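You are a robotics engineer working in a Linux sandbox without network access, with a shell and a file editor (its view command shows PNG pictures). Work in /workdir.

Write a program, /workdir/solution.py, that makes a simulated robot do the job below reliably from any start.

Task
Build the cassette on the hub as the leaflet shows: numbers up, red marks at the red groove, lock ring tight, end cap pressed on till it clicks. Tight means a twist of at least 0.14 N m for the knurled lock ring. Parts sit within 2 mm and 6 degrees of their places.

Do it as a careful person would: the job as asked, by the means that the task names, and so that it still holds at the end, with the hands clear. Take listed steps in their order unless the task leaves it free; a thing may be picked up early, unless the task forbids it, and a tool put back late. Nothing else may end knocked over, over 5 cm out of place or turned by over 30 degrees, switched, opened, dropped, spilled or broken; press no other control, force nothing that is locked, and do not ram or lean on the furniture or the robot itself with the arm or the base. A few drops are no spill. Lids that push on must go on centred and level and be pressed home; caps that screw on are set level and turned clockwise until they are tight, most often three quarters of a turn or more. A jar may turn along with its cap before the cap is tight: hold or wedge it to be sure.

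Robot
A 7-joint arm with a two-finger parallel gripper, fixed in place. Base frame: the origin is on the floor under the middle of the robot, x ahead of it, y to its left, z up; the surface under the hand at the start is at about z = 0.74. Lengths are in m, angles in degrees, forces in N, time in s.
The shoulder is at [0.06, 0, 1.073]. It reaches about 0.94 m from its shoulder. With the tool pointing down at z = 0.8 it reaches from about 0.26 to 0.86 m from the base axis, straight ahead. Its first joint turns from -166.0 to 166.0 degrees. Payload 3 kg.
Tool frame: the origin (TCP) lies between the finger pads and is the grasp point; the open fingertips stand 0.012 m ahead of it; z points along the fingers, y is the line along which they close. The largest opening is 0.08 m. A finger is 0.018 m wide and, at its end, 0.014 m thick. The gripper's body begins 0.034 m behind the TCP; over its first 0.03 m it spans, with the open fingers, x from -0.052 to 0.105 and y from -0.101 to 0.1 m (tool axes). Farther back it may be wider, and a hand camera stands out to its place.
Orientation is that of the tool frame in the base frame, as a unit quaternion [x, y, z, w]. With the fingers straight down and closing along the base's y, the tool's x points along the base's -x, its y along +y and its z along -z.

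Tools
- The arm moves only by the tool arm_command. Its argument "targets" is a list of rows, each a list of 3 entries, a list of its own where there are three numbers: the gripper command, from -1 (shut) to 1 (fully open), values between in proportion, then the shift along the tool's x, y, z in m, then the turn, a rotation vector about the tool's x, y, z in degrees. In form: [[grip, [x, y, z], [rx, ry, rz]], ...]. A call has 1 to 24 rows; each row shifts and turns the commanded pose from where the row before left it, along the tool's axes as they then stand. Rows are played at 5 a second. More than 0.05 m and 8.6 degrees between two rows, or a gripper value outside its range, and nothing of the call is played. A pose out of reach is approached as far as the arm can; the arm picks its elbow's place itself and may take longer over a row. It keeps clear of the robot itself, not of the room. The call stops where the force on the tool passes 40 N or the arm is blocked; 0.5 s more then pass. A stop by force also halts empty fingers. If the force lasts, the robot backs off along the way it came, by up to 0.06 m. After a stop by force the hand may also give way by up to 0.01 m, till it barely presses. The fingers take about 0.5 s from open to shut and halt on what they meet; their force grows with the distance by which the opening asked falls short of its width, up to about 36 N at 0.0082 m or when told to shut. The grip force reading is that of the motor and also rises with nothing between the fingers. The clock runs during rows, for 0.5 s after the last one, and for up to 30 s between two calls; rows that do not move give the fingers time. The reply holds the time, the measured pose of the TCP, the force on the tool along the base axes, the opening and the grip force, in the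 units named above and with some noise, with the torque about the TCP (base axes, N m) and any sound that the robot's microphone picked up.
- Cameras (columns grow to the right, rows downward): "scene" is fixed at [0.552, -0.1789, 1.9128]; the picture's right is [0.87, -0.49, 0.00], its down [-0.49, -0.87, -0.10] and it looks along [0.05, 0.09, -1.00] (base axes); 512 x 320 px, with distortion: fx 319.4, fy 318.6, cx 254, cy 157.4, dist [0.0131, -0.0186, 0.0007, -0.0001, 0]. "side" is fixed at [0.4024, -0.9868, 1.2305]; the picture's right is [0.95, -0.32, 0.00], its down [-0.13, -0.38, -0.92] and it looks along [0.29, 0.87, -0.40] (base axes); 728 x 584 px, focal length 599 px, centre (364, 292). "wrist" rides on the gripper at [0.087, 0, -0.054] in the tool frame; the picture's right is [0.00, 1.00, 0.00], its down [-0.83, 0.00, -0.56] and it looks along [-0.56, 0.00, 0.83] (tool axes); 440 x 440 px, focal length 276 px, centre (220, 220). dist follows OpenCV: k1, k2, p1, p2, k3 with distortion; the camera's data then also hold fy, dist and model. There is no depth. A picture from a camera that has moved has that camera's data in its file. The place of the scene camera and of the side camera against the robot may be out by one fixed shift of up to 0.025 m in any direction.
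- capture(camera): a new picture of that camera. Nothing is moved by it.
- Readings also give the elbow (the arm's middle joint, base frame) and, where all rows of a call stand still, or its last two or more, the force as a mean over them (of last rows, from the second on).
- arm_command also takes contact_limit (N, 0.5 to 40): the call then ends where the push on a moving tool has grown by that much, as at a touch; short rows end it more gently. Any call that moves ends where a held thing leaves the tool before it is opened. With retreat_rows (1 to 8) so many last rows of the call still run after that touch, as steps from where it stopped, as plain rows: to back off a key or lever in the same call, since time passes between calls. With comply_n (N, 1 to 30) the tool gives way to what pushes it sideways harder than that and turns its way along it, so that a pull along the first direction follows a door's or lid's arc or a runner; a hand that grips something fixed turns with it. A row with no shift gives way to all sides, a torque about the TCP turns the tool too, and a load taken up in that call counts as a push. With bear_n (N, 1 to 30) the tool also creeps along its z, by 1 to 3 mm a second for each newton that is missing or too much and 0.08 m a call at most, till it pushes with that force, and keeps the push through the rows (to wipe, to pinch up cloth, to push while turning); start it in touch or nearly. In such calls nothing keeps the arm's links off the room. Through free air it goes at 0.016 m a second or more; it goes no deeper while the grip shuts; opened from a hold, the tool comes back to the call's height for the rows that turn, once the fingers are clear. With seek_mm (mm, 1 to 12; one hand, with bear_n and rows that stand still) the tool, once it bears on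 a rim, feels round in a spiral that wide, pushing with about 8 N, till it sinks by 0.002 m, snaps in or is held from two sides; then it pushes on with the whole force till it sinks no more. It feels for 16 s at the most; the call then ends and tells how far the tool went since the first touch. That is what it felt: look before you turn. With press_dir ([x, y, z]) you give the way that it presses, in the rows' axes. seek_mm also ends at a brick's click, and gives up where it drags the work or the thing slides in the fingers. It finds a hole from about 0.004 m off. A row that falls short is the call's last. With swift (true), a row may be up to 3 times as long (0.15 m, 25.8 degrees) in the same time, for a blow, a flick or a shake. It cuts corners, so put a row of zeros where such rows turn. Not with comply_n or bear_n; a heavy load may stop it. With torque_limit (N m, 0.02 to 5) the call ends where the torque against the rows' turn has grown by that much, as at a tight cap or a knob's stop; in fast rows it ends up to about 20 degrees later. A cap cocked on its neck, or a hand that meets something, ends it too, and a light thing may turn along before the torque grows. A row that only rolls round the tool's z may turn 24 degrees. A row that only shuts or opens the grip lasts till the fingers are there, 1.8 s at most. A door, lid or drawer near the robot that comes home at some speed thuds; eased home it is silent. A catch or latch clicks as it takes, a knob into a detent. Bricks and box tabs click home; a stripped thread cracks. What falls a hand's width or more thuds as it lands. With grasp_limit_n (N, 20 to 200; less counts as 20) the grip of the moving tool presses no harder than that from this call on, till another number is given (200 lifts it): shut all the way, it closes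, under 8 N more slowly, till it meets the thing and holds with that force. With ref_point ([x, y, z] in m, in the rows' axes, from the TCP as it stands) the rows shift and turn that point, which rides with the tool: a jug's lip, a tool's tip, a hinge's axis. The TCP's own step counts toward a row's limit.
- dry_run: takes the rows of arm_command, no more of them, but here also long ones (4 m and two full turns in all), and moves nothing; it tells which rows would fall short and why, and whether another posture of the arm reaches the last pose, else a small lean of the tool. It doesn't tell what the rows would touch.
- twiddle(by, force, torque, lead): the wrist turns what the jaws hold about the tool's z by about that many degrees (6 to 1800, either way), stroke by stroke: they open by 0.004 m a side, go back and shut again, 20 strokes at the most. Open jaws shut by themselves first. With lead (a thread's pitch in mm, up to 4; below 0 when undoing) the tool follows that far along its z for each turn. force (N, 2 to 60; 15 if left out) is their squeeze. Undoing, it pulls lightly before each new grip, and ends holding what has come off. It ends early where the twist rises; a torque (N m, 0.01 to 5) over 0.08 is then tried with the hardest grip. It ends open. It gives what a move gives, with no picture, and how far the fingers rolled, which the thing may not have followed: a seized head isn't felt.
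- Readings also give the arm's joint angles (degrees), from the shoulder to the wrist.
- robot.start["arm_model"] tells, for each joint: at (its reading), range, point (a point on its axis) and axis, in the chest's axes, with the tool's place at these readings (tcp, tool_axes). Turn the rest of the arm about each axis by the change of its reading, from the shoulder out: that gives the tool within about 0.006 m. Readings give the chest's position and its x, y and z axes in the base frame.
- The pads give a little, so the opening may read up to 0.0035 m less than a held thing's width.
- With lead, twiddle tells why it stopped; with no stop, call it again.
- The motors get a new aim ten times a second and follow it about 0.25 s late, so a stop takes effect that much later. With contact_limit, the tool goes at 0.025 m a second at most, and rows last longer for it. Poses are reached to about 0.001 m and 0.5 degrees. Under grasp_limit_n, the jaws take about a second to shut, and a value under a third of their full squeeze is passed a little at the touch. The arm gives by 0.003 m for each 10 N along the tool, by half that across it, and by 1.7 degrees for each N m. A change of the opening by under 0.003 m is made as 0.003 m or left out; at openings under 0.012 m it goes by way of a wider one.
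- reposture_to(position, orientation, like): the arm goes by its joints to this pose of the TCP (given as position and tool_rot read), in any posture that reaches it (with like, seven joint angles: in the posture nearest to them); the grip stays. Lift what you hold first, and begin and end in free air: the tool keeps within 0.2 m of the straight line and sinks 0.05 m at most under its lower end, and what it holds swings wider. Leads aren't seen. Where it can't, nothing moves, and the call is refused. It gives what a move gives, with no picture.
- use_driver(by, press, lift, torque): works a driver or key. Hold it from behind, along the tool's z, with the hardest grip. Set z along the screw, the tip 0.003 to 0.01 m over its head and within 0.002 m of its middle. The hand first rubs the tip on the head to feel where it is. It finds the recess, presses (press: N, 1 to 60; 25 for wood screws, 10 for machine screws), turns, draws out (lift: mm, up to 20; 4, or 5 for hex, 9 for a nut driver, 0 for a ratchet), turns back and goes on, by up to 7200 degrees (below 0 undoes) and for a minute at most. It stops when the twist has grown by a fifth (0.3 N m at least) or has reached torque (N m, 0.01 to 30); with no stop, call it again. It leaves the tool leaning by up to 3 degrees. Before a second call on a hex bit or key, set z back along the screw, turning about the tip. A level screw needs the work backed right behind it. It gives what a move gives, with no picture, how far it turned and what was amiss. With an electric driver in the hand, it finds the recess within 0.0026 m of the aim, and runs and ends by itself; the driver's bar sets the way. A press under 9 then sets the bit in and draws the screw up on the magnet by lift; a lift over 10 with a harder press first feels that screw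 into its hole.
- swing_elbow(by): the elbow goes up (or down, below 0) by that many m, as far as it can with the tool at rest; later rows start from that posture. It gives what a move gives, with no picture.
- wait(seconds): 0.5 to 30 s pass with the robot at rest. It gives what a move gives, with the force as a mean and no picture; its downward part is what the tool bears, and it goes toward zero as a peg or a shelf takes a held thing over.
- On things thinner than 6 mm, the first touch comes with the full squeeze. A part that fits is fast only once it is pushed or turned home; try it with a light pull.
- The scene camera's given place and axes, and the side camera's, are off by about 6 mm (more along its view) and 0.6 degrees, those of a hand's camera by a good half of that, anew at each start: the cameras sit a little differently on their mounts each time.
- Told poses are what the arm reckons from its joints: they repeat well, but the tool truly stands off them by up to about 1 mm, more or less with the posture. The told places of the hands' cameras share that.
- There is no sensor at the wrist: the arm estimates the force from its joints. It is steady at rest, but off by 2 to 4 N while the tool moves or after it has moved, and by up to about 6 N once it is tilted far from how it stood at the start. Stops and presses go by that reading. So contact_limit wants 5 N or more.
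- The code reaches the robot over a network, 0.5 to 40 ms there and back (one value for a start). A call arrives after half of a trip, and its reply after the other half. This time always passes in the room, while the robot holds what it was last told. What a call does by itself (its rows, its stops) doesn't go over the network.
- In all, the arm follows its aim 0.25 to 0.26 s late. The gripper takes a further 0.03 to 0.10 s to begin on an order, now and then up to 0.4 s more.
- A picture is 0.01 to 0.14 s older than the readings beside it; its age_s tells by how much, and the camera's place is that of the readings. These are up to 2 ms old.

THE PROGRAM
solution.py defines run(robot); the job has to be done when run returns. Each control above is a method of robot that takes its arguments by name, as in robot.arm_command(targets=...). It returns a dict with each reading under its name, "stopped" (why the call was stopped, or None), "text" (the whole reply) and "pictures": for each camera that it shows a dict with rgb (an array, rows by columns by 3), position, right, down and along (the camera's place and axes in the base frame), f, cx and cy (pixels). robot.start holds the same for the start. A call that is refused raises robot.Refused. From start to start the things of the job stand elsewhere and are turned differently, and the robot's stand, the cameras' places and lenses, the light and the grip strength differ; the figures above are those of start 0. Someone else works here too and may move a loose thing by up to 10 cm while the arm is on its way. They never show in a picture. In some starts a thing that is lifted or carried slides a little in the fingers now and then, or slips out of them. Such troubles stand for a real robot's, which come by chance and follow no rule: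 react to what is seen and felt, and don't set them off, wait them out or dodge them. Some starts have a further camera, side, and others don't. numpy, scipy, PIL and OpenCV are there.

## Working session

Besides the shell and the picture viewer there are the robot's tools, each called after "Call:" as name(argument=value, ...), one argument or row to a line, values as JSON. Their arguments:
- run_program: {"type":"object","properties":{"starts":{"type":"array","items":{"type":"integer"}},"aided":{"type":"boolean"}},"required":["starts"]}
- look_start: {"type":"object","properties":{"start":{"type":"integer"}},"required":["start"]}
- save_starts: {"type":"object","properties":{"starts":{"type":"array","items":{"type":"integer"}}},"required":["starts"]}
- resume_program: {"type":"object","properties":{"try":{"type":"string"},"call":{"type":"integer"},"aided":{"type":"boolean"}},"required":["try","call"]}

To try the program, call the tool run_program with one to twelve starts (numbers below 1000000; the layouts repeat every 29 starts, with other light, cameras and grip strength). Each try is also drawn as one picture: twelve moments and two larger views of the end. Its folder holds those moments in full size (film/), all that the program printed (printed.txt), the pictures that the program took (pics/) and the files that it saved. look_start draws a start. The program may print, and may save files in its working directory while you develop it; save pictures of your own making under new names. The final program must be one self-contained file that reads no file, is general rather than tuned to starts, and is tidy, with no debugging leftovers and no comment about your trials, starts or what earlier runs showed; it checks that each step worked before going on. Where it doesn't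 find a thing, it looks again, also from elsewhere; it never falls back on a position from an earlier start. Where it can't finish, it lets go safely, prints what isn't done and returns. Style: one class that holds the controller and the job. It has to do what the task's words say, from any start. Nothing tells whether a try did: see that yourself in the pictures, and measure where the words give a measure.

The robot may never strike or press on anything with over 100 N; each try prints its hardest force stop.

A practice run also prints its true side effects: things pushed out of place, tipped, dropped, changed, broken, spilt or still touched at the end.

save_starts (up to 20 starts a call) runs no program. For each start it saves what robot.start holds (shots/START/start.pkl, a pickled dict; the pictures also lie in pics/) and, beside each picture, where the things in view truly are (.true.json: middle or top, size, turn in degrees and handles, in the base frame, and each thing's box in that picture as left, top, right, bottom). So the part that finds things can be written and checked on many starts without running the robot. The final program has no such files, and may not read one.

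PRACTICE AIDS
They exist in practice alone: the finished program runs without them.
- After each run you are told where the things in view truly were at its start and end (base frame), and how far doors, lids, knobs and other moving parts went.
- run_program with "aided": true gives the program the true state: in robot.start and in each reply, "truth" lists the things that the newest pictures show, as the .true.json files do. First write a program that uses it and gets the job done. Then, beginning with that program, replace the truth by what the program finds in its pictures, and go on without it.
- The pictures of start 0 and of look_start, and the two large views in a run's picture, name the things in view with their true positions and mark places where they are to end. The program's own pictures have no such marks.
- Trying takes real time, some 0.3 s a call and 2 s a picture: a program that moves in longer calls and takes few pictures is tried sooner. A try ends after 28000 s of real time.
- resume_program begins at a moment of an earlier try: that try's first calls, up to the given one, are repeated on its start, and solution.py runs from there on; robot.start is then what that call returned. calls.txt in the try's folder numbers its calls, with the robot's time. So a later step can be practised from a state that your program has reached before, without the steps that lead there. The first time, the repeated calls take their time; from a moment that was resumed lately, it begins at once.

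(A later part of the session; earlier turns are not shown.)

```bash
cd /workdir && cat src/a_geo.py src/b_pic.py src/c_out.py src/d_parts.py
```

```text
"""Builds the 12-32 cassette on its hub, guided by the wrist camera.

Lengths are in millimetres and angles in degrees; poses are 4 x 4 matrices.
A part's frame lies in the middle of its top face, with x towards its red mark.
The hub's frame lies in the middle of the splined body's rim, with x towards the red groove.
"""
from types import SimpleNamespace as Record

import cv2
import numpy as np
from scipy.spatial.transform import Rotation

X, Y, Z = np.eye(3)
inv = np.linalg.inv
norm = np.linalg.norm


# ---------------------------------------------------------------- poses

def pose_of(rotation, place=(0, 0, 0)):
    pose = np.eye(4)
    pose[:3, :3], pose[:3, 3] = rotation, place
    return pose


def shift(x=0.0, y=0.0, z=0.0):
    return pose_of(np.eye(3), (x, y, z))


def turn(axis, angle=1.0):
    """A turn about an axis; without an angle, the axis is a rotation vector in degrees."""
    return pose_of(cv2.Rodrigues(np.radians(np.multiply(axis, angle), dtype=float))[0])


def turn_vector(pose):
    return Rotation.from_matrix(pose[:3, :3]).as_rotvec(degrees=True)


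def apply(pose, points):
    return np.asarray(points, float) @ pose[:3, :3].T + pose[:3, 3]


def heading(vector):
    return np.degrees(np.arctan2(vector[1], vector[0]))


def lean(pose):
    """How far the pose's z stands from upright."""
    return np.degrees(np.arccos(min(pose[2, 2], 1.0)))


def wrap(angle):
    return (angle + 180) % 360 - 180


def level(place, yaw=0.0):
    return shift(*place) @ turn(Z, yaw)


def at_height(pose, z):
    return shift(z=z - pose[2, 3]) @ pose


def hand(yaw, pitch):
    """Fingers down; the hand leans by pitch towards yaw, and the camera stands on the other side."""
    return turn(Z, yaw) @ turn(Y, 180 + pitch)


def between(start, goal, step, step_angle):
    """Poses along the straight way from start to goal, the goal included."""
    way, swing = goal[:3, 3] - start[:3, 3], turn_vector(inv(start) @ goal)
    count = int(max(1, np.ceil(norm(way) / step), np.ceil(norm(swing) / step_angle)))
    return [shift(*way * share) @ start @ turn(swing, share) for share in np.arange(1, count + 1) / count]


# ---------------------------------------------------------------- pictures

CAMERA_MOUNT = shift(86.6, 0, -54.2) @ turn(Y, -34.22) @ turn(Z, 90)

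# One finger in the tool's axes, with y counted from its pad: the blocks that hide the view, and its clear edges.
FINGER_BLOCKS = [np.array([[x, y, z] for x in (-10, 10) for y in (-1.5, 15.5) for z in (-7, 12.5)]),
                 np.array([[x, y, z] for x in (-11, 11) for y, z in ((7, -5), (17, -5), (8, -34), (35, -34))])]
FINGER_EDGES = np.array([[8.8, 2.0, 9.6, 9.14, 13.0, 9.71], [8.7, 9.24, 8.51, 8.9, 9.2, -3.95],
                         [8.63, 14.39, 8.44, 8.98, 14.35, -4.01], [7.99, 7.93, -5.64, -6.5, 7.92, -5.61],
                         [-8.27, 6.49, -5.53, -8.04, 0.82, -5.5], [8.96, 16.38, -6.78, 9.91, 22.78, -17.88],
                         [9.17, 8.59, -7.15, 9.98, 16.43, -20.4], [-9.22, 8.7, -7.12, -9.62, 13.9, -16.44]])


def make_picture(shot, opening, mount=CAMERA_MOUNT):
    """A wrist picture with the tool's pose at that moment and the camera's calibrated pose."""
    axes = Rotation.from_matrix(np.array([shot['right'], shot['down'], shot['along']]).T).as_matrix()
    tool = pose_of(axes, 1000 * np.array(shot['position'])) @ inv(CAMERA_MOUNT)
    tones = cv2.GaussianBlur(np.sqrt(shot['rgb'].astype(np.float32)), (0, 0), 0.7)
    picture = Record(tones=tones, opening=opening, tool=tool, camera=tool @ mount, focal=shot['f'],
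                     centre=np.array([shot['cx'], shot['cy']]))
    free = np.zeros(tones.shape[:2], np.uint8)
    free[3:-3, 3:-3] = 1
    for side in (1, -1):
        for block in FINGER_BLOCKS:
            corners = project(picture, apply(tool, (block + Y * opening / 2) * [1, side, 1]))
            cv2.fillConvexPoly(free, cv2.convexHull(corners.round().astype(np.int32)), 0)
    picture.free = free
    return picture


def project(picture, points):
    seen = apply(inv(picture.camera), points)
    return seen[..., :2] / np.maximum(seen[..., 2:], 1) * picture.focal + picture.centre


def on_plane(picture, pixel, z):
    """The point at height z that a pixel shows."""
    ray = picture.camera[:3, :3] @ [*(np.asarray(pixel) - picture.centre) / picture.focal, 1]
    return picture.camera[:3, 3] + ray * (z - picture.camera[2, 3]) / ray[2]


def sample(image, pixels, mode=cv2.INTER_LINEAR):
    grid = pixels.reshape(-1, pixels.shape[-2], 2).astype(np.float32)
    return cv2.remap(image, grid, None, mode).reshape(pixels.shape[:-1] + image.shape[2:])


def in_sight(picture, pixels):
    return sample(picture.free, pixels, cv2.INTER_NEAREST) > 0


def grain_of(tones):
    """For each pixel, twice the direction of its edge as a vector that is long where the edge is clear."""
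    dx, dy = (cv2.Sobel(tones, cv2.CV_32F, *order, scale=1 / 8) for order in ((1, 0), (0, 1)))
    xx, xy, yy = (cv2.GaussianBlur((a * b).sum(2), (0, 0), 0.6) for a, b in ((dx, dx), (dx, dy), (dy, dy)))
    return np.dstack([xx - yy, 2 * xy]) / (xx + yy + 0.15)[..., None]


def outline_pixels(picture, outline, poses):
    """Where an outline shows at one or many poses, and its normals there."""
    rotation, place = np.swapaxes(poses[..., :3, :3], -1, -2), poses[..., None, :3, 3]
    points = outline[:, :3] @ rotation + place
    pixels = project(picture, points)
    along = project(picture, points + 0.1 * outline[:, 3:] @ rotation) - pixels
    along /= norm(along, axis=-1, keepdims=True) + 1e-9
    return points, pixels, along[..., ::-1] * [1, -1]


def agreement(picture, outline, poses):
    """How well the picture's edges run along an outline at each pose: 0 by chance, 1 at best."""
    if not hasattr(picture, 'grain'):
        picture.grain = grain_of(picture.tones)
    _, pixels, normals = outline_pixels(picture, outline, np.asarray(poses))
    grain, seen = sample(picture.grain, pixels), in_sight(picture, pixels)
    nx, ny = normals[..., 0], normals[..., 1]
    match = grain[..., 0] * (nx * nx - ny * ny) + grain[..., 1] * 2 * nx * ny
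    return (match * seen).sum(-1) / np.maximum(seen.sum(-1), 0.5 * len(outline))


def agreements(picture, outline, poses):
    return np.concatenate([agreement(picture, outline, poses[i:i + 1000]) for i in range(0, len(poses), 1000)])


def best_pose(picture, outline, poses):
    poses = np.reshape(poses, (-1, 4, 4))
    return poses[agreements(picture, outline, poses).argmax()]


def around(pose, reach, step):
    """The pose shifted over a level grid."""
    steps = np.arange(-reach, reach + step / 2, step)
    return np.array([shift(x, y) for x in steps for y in steps]) @ pose


def nearest_edges(picture, pixels, normals, window):
    """The distance along each normal to the likeliest edge within the window, and its weight."""
    steps = np.arange(-window - 1, window + 1.01, 0.5)
    profile = sample(picture.tones, pixels[:, None] + normals[:, None] * steps[:, None], cv2.INTER_CUBIC)
    slope = norm(profile[:, 2:] - profile[:, :-2], axis=2)
    before, here, after, steps = slope[:, :-2], slope[:, 1:-1], slope[:, 2:], steps[2:-2]
    merit = here * (here >= after) * (here > before) * np.exp(-0.5 * (steps / window) ** 2)
    pick = np.arange(len(pixels)), merit.argmax(1)
    bend = np.minimum(before[pick] - 2 * here[pick] + after[pick], -1e-6)
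    found = (merit[pick] > 0.3) & in_sight(picture, pixels)
    distance = steps[pick[1]] + 0.25 * (before[pick] - after[pick]) / bend
    return distance * found, np.minimum(here[pick], 1) * found


def fit(views, pose, play, windows=(3, 2, 1.5)):
    """Refines a pose on the edges of (picture, outline) pairs.

    play says how far it may be off along, and about, the base axes.
    """
    start, change = pose, np.zeros(6)
    scale = np.array([1, 1, 1, *np.radians([1, 1, 1])])
    for window in windows:
        slopes, gaps, weights = [], [], []
        for picture, outline in views:
            points, pixels, normals = outline_pixels(picture, outline, pose)
            gap, weight = nearest_edges(picture, pixels, normals, window)
            slope = np.stack([((project(picture, points + 0.1 * axis) - pixels) * normals).sum(1) * 10
                              for axis in (X, Y, Z)], 1)
            slopes.append(np.hstack([slope, np.cross(points - pose[:3, 3], slope)]) * scale)
            gaps.append(gap)
            weights.append(weight)
        slope, gap, weight = np.vstack(slopes), np.concatenate(gaps), np.concatenate(weights) ** 2
        gap = gap + slope @ change
        for softness in (2, 1, 0.6, 0.4, 0.4, 0.4):
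            trust = weight / (1 + ((gap - slope @ change) / softness) ** 2)
            change = np.linalg.solve(slope.T * trust @ slope + np.diag(0.5 / np.square(play)), slope.T * trust @ gap)
        pose = pose_of(turn(change[3:])[:3, :3] @ start[:3, :3], start[:3, 3] + change[:3])
    return pose


# ---------------------------------------------------------------- outlines: rows of a point and the edge's direction

def circle(radius, z=0.0, count=40, angles=None):
    a = np.radians(np.linspace(0, 360, count, endpoint=False) if angles is None else angles)
    return np.stack([radius * np.cos(a), radius * np.sin(a), 0 * a + z, -np.sin(a), np.cos(a), 0 * a], 1)


def segment(start, end, count):
    way = np.subtract(end, start)
    return np.hstack([np.linspace(start, end, count), np.tile(way / norm(way), (count, 1))])


def turned(outline, angles):
    """Copies of an outline, turned about z by each of the angles."""
    return np.vstack([apply(turn(Z, a), np.reshape(outline, (-1, 3))).reshape(-1, 6) for a in angles])


def windows_outline(inner, outer, half_spoke):
    """The six windows between the spokes."""
    count = int((outer - inner) / 4) + 1
    sides = [segment((inner + 1.6, y, 0), (outer - 2, y, 0), count) for y in (half_spoke, -half_spoke)]
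    arcs = [circle(inner, angles=(22, 30, 38)), circle(outer, angles=np.linspace(14, 46, 6))]
    return turned(np.vstack(sides + arcs), range(0, 360, 60))


def teeth_outline(teeth, tip):
    tooth = [[tip, 0, 0, 0, 1, 0], [tip - 1, 1.85, 0, -0.91, 0.41, 0], [tip - 1, -1.85, 0, 0.91, 0.41, 0],
             [tip - 4, 3.35, 0, -0.9, 0.44, 0], [tip - 4, -3.35, 0, 0.9, 0.44, 0],
             *circle(tip - 5.6, angles=[180 / teeth])]
    return turned(np.array(tooth), 90 + 360 * np.arange(teeth) / teeth)


def fingers_outline(opening):
    finger = np.vstack([segment(edge[:3], edge[3:], 6) for edge in FINGER_EDGES])
    finger[:, 1] += opening / 2
    return np.vstack([finger, finger * [1, -1, 1, 1, -1, 1]])


def crossing(outline, eye, z):
    """Where the lines from an outline's points to the eye pass the height z."""
    points = outline[:, :3]
    return (points + (eye - points) * ((z - points[:, 2]) / (eye[2] - points[:, 2]))[:, None])[:, :2]


def hub_outline(picture, hub, part=None):
    """What shows of the hub's rim, shoulder and axle; through the bore alone where a part is over them."""
    eye = apply(inv(hub), picture.camera[:3, 3])
    low = np.vstack([circle(14.65, 0, 48), circle(16.15, 0, 48), circle(9.05, 2.2, 32)])
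    for radius, z in [(9.7, 2.6)] + [(7.7, z) for z in np.linspace(2.8, 14.5, 8)]:
        low = low[(low[:, 2] > z - 0.5) | (norm(crossing(low, eye, z), axis=1) > radius)]
    chamfer = circle(7.3, 13.1, 24)
    edges = [low, circle(6.05, 14.8, 24), chamfer[norm(crossing(chamfer, eye, 14.8), axis=1) > 6.7]]
    if norm(eye[:2]) > 20:
        spread = np.degrees(np.arccos(7 / norm(eye[:2])))
        edges.append(turned(segment((7.3, 0, 5), (7.3, 0, 12.5), 5), heading(eye) + np.array([spread, -spread])))
    edges = np.vstack(edges)
    if part is not None:
        middle = apply(inv(hub), part[:3, 3])
        for z in (middle[2], middle[2] - 2):
            edges = edges[(edges[:, 2] > z + 1) | (norm(crossing(edges, eye, z) - middle[:2], axis=1) < 16)]
    return edges


# ---------------------------------------------------------------- colours, from tones that are roots of the pixel values

def redness(tones):
    return (tones[..., 0] - tones[..., 1:].max(-1)) / (tones.mean(-1) + 2)


def blueness(tones):
    return (tones[..., 2] - tones[..., :2].max(-1)) / (tones.mean(-1) + 2)


def yellowness(tones):
    return (tones[..., :2].min(-1) - tones[..., 2]) / (tones.mean(-1) + 2)


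def tones_at(picture, pose, points):
    return sample(picture.tones, project(picture, apply(pose, points)))


# ---------------------------------------------------------------- the parts

TABLE = 740.0           # nominal heights; every one is measured again before it is used
ON_PEG = TABLE + 26
HUB_RIM = TABLE + 149.5
LOW_CORNER = np.array([-9.0, 0, 12])  # of a fingertip, when the hand leans


def leaning_grips(angles, reach, depth, pitch=30):
    """Tool poses in a part's frame that dip only the fingertips' corners under its top face.

    Held so, a part can be set on the hub with the fingers clear of the stack, and the camera looks down its bore.
    """
    return [turn(Z, a) @ shift(reach, 0, -depth) @ hand(0, pitch) @ shift(*-LOW_CORNER) for a in angles]


def side_grips(depth, pitches):
    """Tool poses in a round part's frame with the pads' ends on both sides of it."""
    return [shift(z=-depth) @ hand(a, pitch) @ shift(z=-8.5) for pitch in pitches for a in range(0, 360, 15)]


def make_part(name, radius, rim, **traits):
    """width: what the jaws read when they hold it; opening, squeeze: what is asked of them before and then."""
    usual = dict(outline=rim, teeth=0, round=False, count=1, thickness=1.8, lies_at=ON_PEG, pinched=False,
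                 band=radius - 2, colour=lambda band, beside: True, least=0.45, slack=1.5)
    part = Record(name=name, radius=radius, rim=rim, **{**usual, **traits})
    part.squeeze = traits.get('squeeze', max(part.width - 7, 0))
    return part


def sprocket(teeth, **traits):
    tip = 6.35 / np.sin(np.pi / teeth) + 2.1
    rim = teeth_outline(teeth, tip)
    outline = np.vstack([rim, windows_outline(21.9, tip - 11.8, 3.8)]) if teeth >= 18 else rim
    return make_part(f'{teeth}T sprocket', tip, rim, outline=outline, teeth=teeth, **traits)


def spoked(teeth, reach, depth=3.5, pitch=30, opening=13, **traits):
    grips = leaning_grips(range(0, 360, 60), reach, depth, pitch)
    return sprocket(teeth, grips=grips, pinched=True, width=6, opening=opening, **traits)


def round_part(name, outer, inner, **traits):
    return make_part(name, outer, np.vstack([circle(outer), circle(inner)]), round=True, band=(outer + inner) / 2,
                     least=0.6, **traits)


GUARD = make_part('spoke guard', 70.5, circle(70.5, 0, 60), pinched=True, width=10.6, opening=19, squeeze=0,
                  outline=np.vstack([circle(70.5, 0, 60), windows_outline(28.3, 51.3, 6.2)]),
                  grips=leaning_grips(range(0, 360, 60), 40, 3.5))
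SHIM = round_part('gold shim', 21.5, 17.8, width=41.8, opening=52, grips=leaning_grips(range(0, 360, 20), 3, 5.5),
                  colour=lambda band, beside: yellowness(band) > 0.14 and redness(band) < 0.25)
SPACER = round_part('spacer', 21.5, 17.8, width=41.2, opening=52, grips=SHIM.grips, count=7, thickness=2.25,
                    colour=lambda band, beside: band.mean() < 0.75 * beside and np.ptp(band) < 0.28 * band.mean())
SPROCKETS = [spoked(32, 29.5), spoked(29, 29.5), spoked(26, 29.5), spoked(23, 28.8),
             spoked(20, 23.4, depth=2.8, pitch=32, opening=10, squeeze=3, slack=0.5),
             sprocket(18, grips=leaning_grips(range(15, 360, 30), 5, 9), width=73.6, opening=80),
             sprocket(16, grips=leaning_grips(range(10, 360, 20), 4, 7), width=66.2, opening=78),
             sprocket(14, grips=leaning_grips(range(10, 360, 20), 3, 6), width=58.1, opening=70),
             sprocket(12, grips=leaning_grips(range(10, 360, 20), 2.5, 5), width=50.4, opening=62,
                      thickness=4.1, lies_at=ON_PEG + 2.3)]
LOCK_RING = round_part('lock ring', 19.8, 10.95, width=37.1, opening=50, thickness=13.6, lies_at=TABLE + 13.6,
                       grips=side_grips(3.5, [0]), slanted=side_grips(3.5, [0, -10, -20, 15, 30]),
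                       colour=lambda band, beside: blueness(band) > 0.12)
END_CAP = round_part('end cap', 10.2, 7.2, width=19.2, opening=34, thickness=21, lies_at=TABLE + 21,
                     grips=side_grips(6.5, [0]), slanted=side_grips(5, [0, -10, -20, 15, 30]),
                     colour=lambda band, beside: redness(band) > 0.18)
HUB = make_part('hub', 16.2, np.vstack([circle(16.15), circle(14.65), circle(9.05)]), round=True, count=8, width=0)


def leaflet():
    """The parts in their order, each with the height of its top face over the hub's rim."""
    steps, top = [(GUARD, -38.8), (SHIM, -35.8)], -35.8
    stack = [part for each in SPROCKETS[:-2] for part in (each, SPACER)] + SPROCKETS[-2:]
    for part in stack:
        top += part.thickness
        steps.append((part, top))
    return steps + [(LOCK_RING, 9.3), (END_CAP, 23.2)]
```

```bash
cd /workdir && cat src/e_find.py src/f_arm.py src/z_dbg.py mk.py ed.py vw.py dbg.py; for r in runs/025*; do echo $r $(grep -c BLOCKED $r/log.txt); done; ls runs/025_start6
```

```text
# ---------------------------------------------------------------- finding things

def calibrate(pictures):
    """The camera's true mount, from where the fingers show in pictures with different openings."""
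    views = [(Record(**{**vars(p), 'camera': CAMERA_MOUNT, 'free': np.pad(p.free[6:-6, 6:-6] | 1, 6)}),
              fingers_outline(p.opening)) for p in pictures]
    tries = CAMERA_MOUNT @ np.concatenate([around(shift(z=z), 10, 0.8) for z in range(-20, 21, 2)]) @ inv(CAMERA_MOUNT)
    scores = np.mean([agreements(picture, outline, tries) for picture, outline in views], 0)
    fingers = fit(views, tries[scores.argmax()], (5, 5, 5, 0.1, 0.1, 0.1))
    return inv(fingers) @ CAMERA_MOUNT, np.mean([agreement(*view, fingers) for view in views])


def candidates(picture, part, z, near, reach, count):
    """Level poses at height z where the part's rim matches best, found in a view from straight above."""
    scale = max(0.8, (picture.camera[2, 3] - z) / picture.focal * 0.8)
    steps = np.arange(-reach - part.radius, reach + part.radius, scale)
    grid = np.dstack(np.broadcast_arrays(near[0] + steps[None], near[1] + steps[:, None], z))
    pixels = project(picture, grid)
    grain = grain_of(sample(picture.tones, pixels)) * in_sight(picture, pixels)[..., None]
    half = int(part.radius / scale) + 2
    yaws = np.arange(8) * 45 / part.teeth if part.teeth else [0]
    scores = []
    for yaw in yaws:
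        rim = turned(part.rim, [yaw])
        column, row = (rim[:, :2] / scale + half).round().astype(int).T
        kernel = np.zeros((2 * half + 1, 2 * half + 1, 2), np.float32)
        np.add.at(kernel, (row, column), np.stack([rim[:, 4] ** 2 - rim[:, 3] ** 2, -2 * rim[:, 3] * rim[:, 4]], 1))
        scores.append(sum(cv2.filter2D(grain[..., i], -1, kernel[..., i], borderType=cv2.BORDER_CONSTANT)
                          for i in (0, 1)) / len(rim))
    best = np.max(scores, 0) * (norm(grid[..., :2] - near[:2], axis=2) < reach)
    peaks = np.argwhere((best == cv2.dilate(best, np.ones((11, 11)))) & (best > 0.12))
    peaks = sorted(map(tuple, peaks), key=lambda peak: -best[peak])[:count]
    return [level(grid[peak], yaws[np.argmax([score[peak] for score in scores])]) for peak in peaks]


def turn_to_mark(picture, part, pose):
    """Among the turns that map the rim onto itself, the one that also fits the spokes and the red mark."""
    angles = np.arange(part.teeth) * 360 / part.teeth if part.teeth else np.arange(0, 60, 1.5)
    poses = np.array([pose @ turn(Z, angle) for angle in angles])
    scores = agreement(picture, part.outline, poses)
    if part.teeth:
        spot = [[r, y, 0] for r in (19.3, 20.3) for y in (-0.5, 0.5)]
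        scores += 3 * np.array([redness(tones_at(picture, each, spot)).mean() for each in poses])
    return poses[scores.argmax()]


def has_colour(picture, part, pose):
    if part is HUB:
        return np.mean(blueness(tones_at(picture, pose, circle(42, TABLE + 8 - HUB_RIM)[:, :3])) > 0.04) > 0.45
    band, inside, outside = (np.median(tones_at(picture, pose, circle(radius)[:, :3]), 0)
                             for radius in (part.band, part.band - 7, part.radius + 4))
    return part.colour(band, max(inside.mean(), outside.mean()))


def find(picture, part, z, near, reach):
    """Every sighting of the part lying level at about height z, within reach of a place; the best first."""
    found = []
    for pose in candidates(picture, part, z, near, reach, part.count * 2 + 4):
        pose = fit([(picture, part.rim)], pose, (3, 3, 1, 0.01, 0.01, 3 if part.teeth else 0.01), (2, 1.5))
        if not part.round:
            pose = fit([(picture, part.outline)], turn_to_mark(picture, part, pose), (2, 2, 1, 0.01, 0.01, 2), (1.5,))
        score = agreement(picture, part.outline, pose)
        if score > part.least and has_colour(picture, part, pose):
            found.append(Record(part=part, pose=pose, score=score, picture=picture))
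    return sorted(found, key=lambda seen: -seen.score)


def sort_out(sightings):
    """Gives each place to the part that matches it best, the best first."""
    kept = []
    for seen in sorted(sightings, key=lambda seen: -seen.score - 0.3 * (not seen.part.round)):
        if all(norm(seen.pose[:2, 3] - other.pose[:2, 3]) > 22 for other in kept):
            kept.append(seen)
    return kept


def groove_angle(picture, hub):
    """The heading of the red groove on the side of the splined body that faces the camera, and how red it is."""
    angles = heading(picture.camera[:3, 3] - hub[:3, 3]) + np.arange(-70, 70.1, 0.5)
    wall = np.array([circle(16.3, z, angles=angles)[:, :3] for z in np.arange(-30, -4)]) + hub[:3, 3]
    red = np.median(redness(sample(picture.tones, project(picture, wall))), 0)
    groove = (red > (red.max() + np.median(red)) / 2) & (abs(angles - angles[red.argmax()]) < 30)
    return angles[groove].mean(), red.max() - np.median(red)


def hue_of(tones):
    return tones / (tones.mean(-1, keepdims=True) + 1e-3)


def bare(picture, points, table_hue):
    """Which of the points show as bare table."""
    pixels = project(picture, points)
    return (norm(hue_of(sample(picture.tones, pixels)) - table_hue, axis=-1) < 0.11) & in_sight(picture, pixels)


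# ---------------------------------------------------------------- the arm's reach and the hand's bulk

def box(xs, ys, zs):
    axes = [np.linspace(low, high, int((high - low) / 14) + 2) for low, high in (xs, ys, zs)]
    return np.stack(np.meshgrid(*axes), -1).reshape(-1, 3)


HAND_BODY = np.vstack([box((-22, 22), (-102, 102), (-65, -34)), box((-32, 32), (-102, 102), (-100, -65)),
                       box((-52, -30), (-25, 25), (-85, -45)), box((30, 80), (-6, 6), (-90, -75)),
                       apply(CAMERA_MOUNT, box((-13, 13), (-13, 13), (-28, -2))),
                       *[circle(radius, z)[:, :3] for radius, z in ((50, -100), (90, -115), (90, -150), (70, -200))]])
HUB_BULK = [(40, -115), (28, -38), (18, 0), (11, 24)]  # cylinders: radius, and top over the rim


def clearance(tool, opening, hub, bulk):
    """The least gap between the hand and the hub with what is on it, or the tops of the pegs."""
    fingers = np.vstack([(block + Y * opening / 2) * [1, side, 1] for block in FINGER_BLOCKS for side in (1, -1)])
    points = apply(inv(hub) @ tool, np.vstack([HAND_BODY, fingers]))
    out = norm(points[:, :2], axis=1)
    gaps = [np.maximum(out - radius, points[:, 2] - top).min() for radius, top in bulk]
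    return min(*gaps, 4 * (apply(tool, HAND_BODY)[:, 2].min() - ON_PEG - 3))


def forward(arm, joints):
    """The tool's pose at these joint angles, and its Jacobian (metres and radians)."""
    pose, axes, points = np.eye(4), [], []
    for axis, point, change in zip(arm.axes, arm.points, joints - arm.at):
        axes.append(pose[:3, :3] @ axis)
        points.append(apply(pose, point))
        joint = turn(axis, change)
        joint[:3, 3] = point - joint[:3, :3] @ point
        pose = pose @ joint
    tool = pose @ arm.tool
    return tool, np.vstack([np.cross(axes, (tool[:3, 3] - points) / 1000).T, np.transpose(axes)])


def posture(arm, tool):
    """(strain, joint angles) of the easiest elbow-up posture for a tool pose; the strain is infinite out of reach."""
    azimuth = heading(tool[:3, 3] - arm.points[0])
    roll = azimuth - heading(-tool[:3, 0])
    low, high = arm.range.T
    best = np.inf, None
    for twist, bend in ((0, 50), (0, -20), (70, 25), (-70, 25)):
        joints = np.array([azimuth, 30, 0, 105, twist, bend, roll - 0.8 * twist])
        for _ in range(30):
            now, jacobian = forward(arm, joints)
            error = np.r_[(tool - now)[:3, 3] / 1000, np.radians(turn_vector(tool @ inv(now)))]
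            if norm(error) < 3e-4:
                break
            jacobian[:, 2] = 0
            step = np.degrees(jacobian.T @ np.linalg.solve(jacobian @ jacobian.T + 1e-4 * np.eye(6), error))
            joints = joints + step * min(1, 20 / abs(step).max())
        else:
            continue
        joints = wrap(joints - (low + high) / 2) + (low + high) / 2
        room = np.minimum(joints - low, high - joints)
        room[3] = min(room[3], joints[3] - 25)
        strain = (np.maximum(0, 1 - np.r_[room / 30, abs(joints[5]) / 25]) ** 2).sum() + 0.2 * (joints[4] / 90) ** 2
        if room.min() > 3 and strain < best[0]:
            best = strain, joints
    return best


import pickle as _pk, sys as _sys, builtins as _b
_log = open('log.txt', 'w')
def print(*a, **k):
    _b.print(*a, **k, file=_log); _log.flush()
    if str(a[0]).startswith(('Stopped', 'The cassette')): _b.print(*a)
np.set_printoptions(suppress=True, linewidth=200)
_n = [0]
def _shoot(self):
    rep = self.robot.capture(camera='wrist')
    f = _sys._getframe(1)
    if f.f_code.co_name == 'look': f = f.f_back
    name = 'c%03d_%02d_%s' % (_n[0], self.done, f.f_code.co_name); _n[0] += 1
    _pk.dump(dict(shot=rep['pictures']['wrist'], opening=self.opening, mount=self.mount, hub=self.hub, truth=rep.get('truth'), joints=self.reply['joint angles']), open(name + '.pkl', 'wb'))
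    print('      [%s]' % name[:4], end='')
    return rep['pictures']['wrist'], self.opening
CassetteBuilder.shoot = _shoot
import sys,glob,re
final=len(sys.argv)>1 and sys.argv[1]=='final'
s=''.join(open(f).read() for f in sorted(glob.glob('/workdir/src/[a-y]_*.py')))
if final:
    s=''.join(l for l in s.splitlines(True) if not l.rstrip().endswith('#D')).replace('Refused as e:','Refused:')
else: 
    open('/workdir/lib.py','w').write(s); s+=open('/workdir/src/z_dbg.py').read()
open('/workdir/solution.py','w').write(s); compile(s,'s','exec'); print(len(s.splitlines()),'lines')
def sub(f,a,b,n=1):
    p='/workdir/src/'+f; s=open(p).read(); assert s.count(a)>=1,(f,a[:60]); assert n!=1 or s.count(a)==1,('many',a[:60]); open(p,'w').write(s.replace(a,b))
def between(f,a,b,new):
    p='/workdir/src/'+f; s=open(p).read(); i=s.index(a); j=s.index(b,i+1) if b else len(s); open(p,'w').write(s[:i]+new+s[j:])
import sys
from util import *
def ims(run,ids,crop=(40,420,30,410)):
    out=[];lab=[]
    for i in ids:
        f=glob.glob(f'/workdir/runs/{run}/c{int(i):03d}_*.pkl')[0]; d=pickle.load(open(f,'rb'))
        out.append(d['shot']['rgb'][crop[0]:crop[1],crop[2]:crop[3]]); lab.append(run[:3]+run[9:]+' '+f.split('/')[-1][:-4])
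    return out,lab
if __name__=='__main__':
    I=[];L=[]; cols=4; sc=1; crop=(40,420,30,410)
    for a in sys.argv[1:]:
        if a.startswith('cols='): cols=int(a[5:]); continue
        if a.startswith('sc='): sc=float(a[3:]); continue
        if a.startswith('crop='): crop=tuple(map(int,a[5:].split(','))); continue
        run,ids=a.split(':'); i,l=ims(run,ids.split(','),crop); I+=i;L+=l
    sheet('v',I,cols,sc,L)
from util import *
from lib import *
np.set_printoptions(precision=2,suppress=True,linewidth=200)
def pic(run,i):
    f=glob.glob(f'/workdir/runs/{run}/c{int(i):03d}_*.pkl')[0]; d=pickle.load(open(f,'rb'))
    p=make_picture(d['shot'],d['opening'],d['mount']); p.d=d; return p
def draw(p,outline,pose,im=None,k=2,col=(0,255,0)):
    im=cv2.resize(p.d['shot']['rgb'],None,fx=k,fy=k,interpolation=cv2.INTER_CUBIC) if im is None else im
    for u in outline_pixels(p,outline,pose)[1]: cv2.circle(im,tuple((((u+.5)*k-.5)*16).round().astype(int)),16,col,-1,cv2.LINE_AA,4)
    return im
runs/025_start1 3
runs/025_start2 0
runs/025_start3 3
runs/025_start4 0
runs/025_start5 0
runs/025_start6 12
c000_00_tour.pkl
c001_00_tour.pkl
c002_00_tour.pkl
c003_00_get_bearings.pkl
c004_00_get_bearings.pkl
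c005_00_hub_view.pkl
c006_00_hub_view.pkl
c007_00_hub_view.pkl
c008_00_hub_view.pkl
c009_00_overview.pkl
c010_00_home_in.pkl
c011_00_home_in.pkl
c012_00_take.pkl
c013_00_overview.pkl
c014_00_overview.pkl
c015_00_home_in.pkl
c016_00_home_in.pkl
c017_00_take.pkl
c018_00_sight.pkl
c019_00_sight.pkl
c020_00_sight.pkl
c021_00_is_seated.pkl
c022_01_home_in.pkl
c023_01_home_in.pkl
c024_01_take.pkl
c025_01_sight.pkl
c026_01_sight.pkl
c027_01_sight.pkl
c028_01_is_seated.pkl
c029_02_home_in.pkl
c030_02_home_in.pkl
c031_02_take.pkl
c032_02_sight.pkl
c033_02_sight.pkl
c034_02_sight.pkl
c035_02_is_seated.pkl
c036_03_home_in.pkl
c037_03_home_in.pkl
c038_03_take.pkl
c039_03_sight.pkl
c040_03_sight.pkl
c041_03_sight.pkl
c042_03_is_seated.pkl
c043_04_home_in.pkl
c044_04_home_in.pkl
c045_04_take.pkl
c046_04_sight.pkl
c047_04_sight.pkl
c048_04_sight.pkl
c049_04_sight.pkl
c050_04_sight.pkl
c051_04_sight.pkl
c052_04_sight.pkl
c053_04_sight.pkl
c054_04_sight.pkl
c055_04_sight.pkl
c056_04_sight.pkl
c057_04_sight.pkl
c058_04_sight.pkl
c059_04_is_seated.pkl
c060_05_home_in.pkl
c061_05_home_in.pkl
c062_05_take.pkl
c063_05_sight.pkl
c064_05_sight.pkl
c065_05_sight.pkl
c066_05_is_seated.pkl
c067_06_home_in.pkl
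c068_06_home_in.pkl
c069_06_take.pkl
c070_06_sight.pkl
c071_06_sight.pkl
c072_06_sight.pkl
c073_06_is_seated.pkl
c074_07_home_in.pkl
c075_07_home_in.pkl
c076_07_take.pkl
c077_07_sight.pkl
c078_07_sight.pkl
c079_07_sight.pkl
c080_07_is_seated.pkl
c081_08_home_in.pkl
c082_08_home_in.pkl
c083_08_take.pkl
c084_08_sight.pkl
c085_08_sight.pkl
c086_08_sight.pkl
c087_08_is_seated.pkl
c088_09_home_in.pkl
c089_09_home_in.pkl
c090_09_take.pkl
c091_09_sight.pkl
c092_09_sight.pkl
c093_09_sight.pkl
c094_09_is_seated.pkl
c095_10_home_in.pkl
c096_10_home_in.pkl
c097_10_take.pkl
c098_10_sight.pkl
c099_10_sight.pkl
c100_10_sight.pkl
c101_10_is_seated.pkl
c102_11_home_in.pkl
c103_11_home_in.pkl
c104_11_take.pkl
c105_11_sight.pkl
c106_11_sight.pkl
c107_11_sight.pkl
c108_11_is_seated.pkl
c109_12_home_in.pkl
c110_12_home_in.pkl
c111_12_take.pkl
c112_12_sight.pkl
c113_12_sight.pkl
c114_12_sight.pkl
c115_12_sight.pkl
c116_12_sight.pkl
c117_12_sight.pkl
c118_12_sight.pkl
c119_12_sight.pkl
c120_12_sight.pkl
c121_12_sight.pkl
c122_12_sight.pkl
c123_12_sight.pkl
c124_12_sight.pkl
c125_12_is_seated.pkl
calls.txt
film
film.png
log.txt
pics
printed.txt
solution.py
```

```bash
cd /workdir && sed -n 1,12p runs/025_start6/log.txt; grep -n "sight\|BLOCKED\|^\*" runs/025_start6/log.txt | sed -n 1,60p | cut -c1-150; python3 vw.py 025_start6:113,114,116,124 cols=2 sc=2.4 crop=120,340,110,330
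```

```text
      [c000]      [c001]      [c002]      [c003]      [c004]cal [ 0.86 -0.86 10.55] [-0.13 -0.07  0.  ] 0.85
      [c005]      [c006]      [c007]      [c008]hub [ 598.76 -199.52  889.77] groove 180.3 red 0.57 [0.84, 0.8, 0.86, 0.79]
  stock [('spo', 709, 177, 0.95), ('23T', 572, -2, 0.82), ('18T', 564, 209, 0.8), ('32T', 716, -424, 0.79), ('14T', 523, 105, 0.78), ('29T', 717, 11, 0.77), ('16T', 592, -354, 0.7), ('20T', 570, -578, 0.7), ('spa', 494, -391, 0.95), ('loc', 485, -170, 0.95), ('spa', 508, -318, 0.95), ('spa', 474, 180, 0.94), ('26T', 702, -578, 0.63), ('end', 427, -150, 0.93), ('12T', 576, -468, 0.63), ('spa', 472, 35, 0.92), ('spa', 480, -465, 0.92), ('spa', 466, -538, 0.9), ('spa', 471, -39, 0.88), ('gol', 608, 98, 0.82)]
      [c009]  grip lock ring cost 0.24 room 27 yaw 30 pitch 10
      [c010]      [c011]    hover [ 487.  -169.4  752.8] d [ 2.1 -0.4 -0.8] [ 0.5  0.4 -0.1] sc 0.86 0.87
    down [0.1 0.3 0.3] F [-2.4, -0.6, -1.6]
    op 37.1
      [c012]    held [-0.4  0.1  0.7] [-0.  0.  0.] sc [0.88 0.88] op 37.1
    spot [ 425. -229.  754.]
      [c013]      [c014]* spoke guard 76.1
  grip spoke guard cost 0.02 room 84 yaw 89 pitch 30
      [c015]      [c016]    hover [711.1 175.7 765.3] d [ 2.2 -1.2 -0.3] [ 0.2 -0.3 -0.2] sc 0.98 0.97
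17:    sight [ 0.6 -0.8 26.1] [ -0.  -0. 120.] hub [0.  0.1] q 0.74 e [0.2 0.  0.3] F [0.9, 0.9, 0.2]
19:    sight [ 1.1 -1.1  6.2] [ -0.   -0.1 120. ] hub [-0.  -0.3] q 0.81 e [-0.2  0.5  0.1] F [-0.7, 2.1, 0.1]
21:    sight [  0.7   0.2 -32.5] [ -0.1  -0.  120. ] hub [0.4 0.3] q 0.77 e [ 0.6 -0.3  0.3] F [0.2, 2.2, 2.1]
23:* gold shim 104.1
30:    sight [ 1.  -0.6 26.2] [ -0.1  -0.1 149.9] hub [0.  0.2] q 0.83 e [-0.4 -0.2 -0.2] F [-0.7, 0.2, -0.2]
32:    sight [ 1.2 -0.5  6. ] [ -0.1  -0.1 149.9] hub [0.1 0.3] q 0.77 e [-0.1 -0.3  0.3] F [-1.1, 1.2, -0.1]
34:    sight [ 0.4 -0.4 -0.6] [  0.   -0.3 149.9] hub [0.3 0.3] q 0.79 e [ 0.4 -0.6  1. ] F [0.1, -1.6, 1.7]
36:* 32T sprocket 131.4
43:    sight [ 0.5 -0.7 26.3] [-0.2  0.1  0.1] hub [ 0.5 -0.5] q 0.77 e [ 0.3 -0.2  0.3] F [-2.4, 1.2, -0.9]
45:    sight [ 0.4 -0.5  6.2] [-0.3 -0.   0.1] hub [ 0.5 -0.2] q 0.73 e [-0.4  0.4 -0.1] F [-2.0, 1.5, -1.3]
47:    sight [-0.   0.2 -1.1] [ 0.1  0.  -0. ] hub [ 0.5 -0.5] q 0.76 e [ 0.3 -0.3  0.7] F [-1.3, 0.1, -2.0]
49:* spacer 161.9
56:    sight [ 0.5 -0.5 26.5] [   0.1   -0.  -120.1] hub [-0.2  0.2] q 0.83 e [ 0.  -0.1  0.4] F [-0.4, 0.5, -0.6]
58:    sight [ 0.9 -0.7  6.5] [   0.1   -0.1 -120.1] hub [-0.   0.1] q 0.74 e [0.2 0.  0.3] F [-0.9, 0.7, 0.6]
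60:    sight [ 0.7 -0.5 -1.6] [   0.2    0.1 -119.9] hub [ 0.1 -0. ] q 0.81 e [ 0.8 -0.3 -0.1] F [0.2, 1.1, -1.9]
62:* 29T sprocket 189.8
69:    sight [ 0.9 -0.9 26.6] [-0.1 -0.   0. ] hub [-0. -0.] q 0.73 e [-0.1  0.2  0.3] F [0.5, 0.8, -0.1]
71:    sight [ 0.6 -0.9  6.2] [-0.1  0.1 -0. ] hub [ 0.2 -0. ] q 0.73 e [ 0.4 -0.   0.3] F [0.5, 1.2, -0.5]
73:    sight [ 0.1 -0.5  1.1] [ 2.  -1.5  0.1] hub [ 0.2 -0.1] q 0.81 e [ 0.6 -0.   2.3] F [0.8, 0.4, 4.4]
74:    BLOCKED [0.4 0.1 0.9]
76:    sight [ 1.  -0.3  6.2] [ 0.2 -0.2  0.2] hub [ 0.2 -0.1] q 0.69 e [-0.  -0.3 -0.5] F [-0.5, 0.4, -0.5]
78:    sight [ 0.3 -0.1  0.1] [ 0.1 -0.2 -0.1] hub [ 0.2 -0.1] q 0.82 e [ 0.9 -0.3  1.9] F [3.9, -1.3, 0.4]
79:    BLOCKED [ 0.4 -0.4 -0.2]
81:    sight [ 0.8 -0.8  6.1] [ 0.1 -0.  -0. ] hub [0.1 0. ] q 0.71 e [ 0.7  0.2 -0.2] F [-1.5, -0.7, -0.1]
83:    sight [ 1.3 -0.7  1.7] [-0.1 -1.1 -0.1] hub [ 0.3 -0.1] q 0.79 e [ 0.3 -0.   3.3] F [-3.0, 1.6, 6.2]
84:    BLOCKED [-0.7  0.4  1.6]
86:    sight [ 0.6 -1.1  6.6] [ 0.1 -0.2 -0.1] hub [-0.1  0.1] q 0.71 e [0.1 0.4 0.2] F [-2.0, 0.4, -2.7]
88:    sight [ 0.1 -0.4  1. ] [ 1.7 -1.   0.5] hub [0.  0.1] q 0.76 e [ 1.2 -0.2  2.4] F [3.2, 0.4, 3.2]
89:    BLOCKED [ 0.8 -0.5  0.7]
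91:    sight [ 1.5 -1.1  5.9] [-0.1 -0.   0. ] hub [ 0.2 -0.2] q 0.71 e [-0.2 -0.  -0.1] F [-0.6, 0.5, -1.1]
93:    sight [ 1.4 -0.7  1.6] [-0.1 -0.7 -0. ] hub [ 0.1 -0. ] q 0.77 e [0.2 0.  3.5] F [-1.8, 0.2, 6.0]
94:    BLOCKED [-0.6  0.1  1.6]
96:    sight [ 0.9 -1.1  6.7] [ 0.1 -0.1 -0. ] hub [ 0.5 -0.3] q 0.70 e [0.1 0.2 0.3] F [1.1, -0.3, -3.3]
98:    sight [ 0.2 -0.1 -0. ] [-0.4 -0.   0.2] hub [0.3 0.1] q 0.79 e [ 0.8 -0.6  1.9] F [3.5, -1.0, -0.9]
99:    BLOCKED [ 0.6 -0.8 -0.2]
101:* spacer 248.2
108:    sight [ 1.  -0.5 26.4] [   0.1    0.1 -119.9] hub [-0.1  0.3] q 0.83 e [-0.4 -0.1 -0. ] F [-1.2, 1.2, -0.8]
110:    sight [ 1.5 -0.2  5.4] [   0.1    0.1 -119.9] hub [0.2 0.1] q 0.75 e [-0.3 -0.3  0.1] F [-0.8, 1.3, -1.6]
112:    sight [ 0.3  0.  -1.1] [   0.     0.1 -120. ] hub [0.3 0.1] q 0.78 e [ 0.2 -0.4  0.6] F [-0.7, -1.5, 0.3]
114:* 26T sprocket 276.0
121:    sight [ 0.6 -1.1 25.4] [-0.2 -0.1 -0. ] hub [ 0.5 -0.3] q 0.77 e [ 0.2  0.4 -0.6] F [-1.2, -0.4, 0.5]
123:    sight [-0.1 -0.8  6.1] [-0.2 -0.1 -0.1] hub [ 0.6 -0.3] q 0.71 e [ 0.1  0.5 -0.3] F [1.3, -1.4, -1.8]
125:    sight [ 0.1  0.1 -1.4] [0.2 0.1 0.2] hub [ 0.3 -0.3] q 0.77 e [ 0.  -0.1  0.3] F [-1.1, -0.3, -0.6]
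127:* spacer 308.1
134:    sight [ 0.6 -0.7 27. ] [ -0.    0.1 150. ] hub [0.2 0.2] q 0.82 e [0.3 0.1 0.3] F [-0.9, 0.4, 0.0]
136:    sight [ 0.8 -0.8  6.2] [ -0.1   0.1 150. ] hub [0.3 0.3] q 0.79 e [-0.1  0.1  0. ] F [-1.0, 0.7, -1.1]
138:    sight [ 0.4 -0.3 -1.7] [ -0.   -0.1 150.2] hub [-0.   0.1] q 0.81 e [ 0.7 -0.6  0.1] F [-0.4, -0.5, 1.5]
140:* 23T sprocket 336.2
147:    sight [ 1.  -1.  26.8] [-0.2 -0.2 -0.1] hub [ 0.3 -0.5] q 0.70 e [-0.1  0.3  0.7] F [-0.8, 0.9, -1.0]
149:    sight [ 0.5 -0.2  5.8] [-0.5 -0.3 -0.1] hub [ 0.  -0.5] q 0.62 e [ 0.1 -0.3 -0.4] F [-2.0, 0.0, 0.4]
151:    sight [ 0.2 -0.1 -1.5] [ 0.2  0.3 -0. ] hub [ 0.3 -0.4] q 0.68 e [ 1.  -0.1  0.8] F [4.3, -0.2, 1.6]
153:* spacer 364.6
160:    sight [ 0.9 -0.1 27.1] [ -0.2  -0.1 149.8] hub [0.  0.4] q 0.83 e [-0.1 -0.4  0.5] F [-0.8, -1.3, -1.2]
162:    sight [ 1.  -1.1  7.2] [ -0.3  -0.1 149.8] hub [0.1 0.2] q 0.73 e [ 0.1 -0.2  0.7] F [-1.0, -1.4, 0.1]
164:    sight [ 0.7 -0.3 -1.3] [  0.1   0.2 150.2] hub [0.3 0.1] q 0.81 e [ 0.6 -0.6  0.6] F [0.9, 0.1, 0.7]
166:* 20T sprocket 391.4
173:    sight [ 1.   0.1 27. ] [-0.1 -0.4  0.3] hub [-0.3 -0.1] q 0.78 e [ 0.1 -0.5  0.6] F [-0.6, 0.9, -1.1]
175:    sight [ 1.2 -1.2  5.8] [ 0.2  1.  -0.4] hub [ 0.2 -0.1] q 0.73 e [-0.2  0.3 -0.2] F [0.1, 0.1, 2.2]
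177:    sight [ 0.1 -0.2 -3.2] [ 0.5  2.7 -0.4] hub [-0.1 -0.2] q 0.79 e [ 0.7 -0.5  0.4] F [3.8, -1.5, -0.3]
179:* spacer 420.9
```

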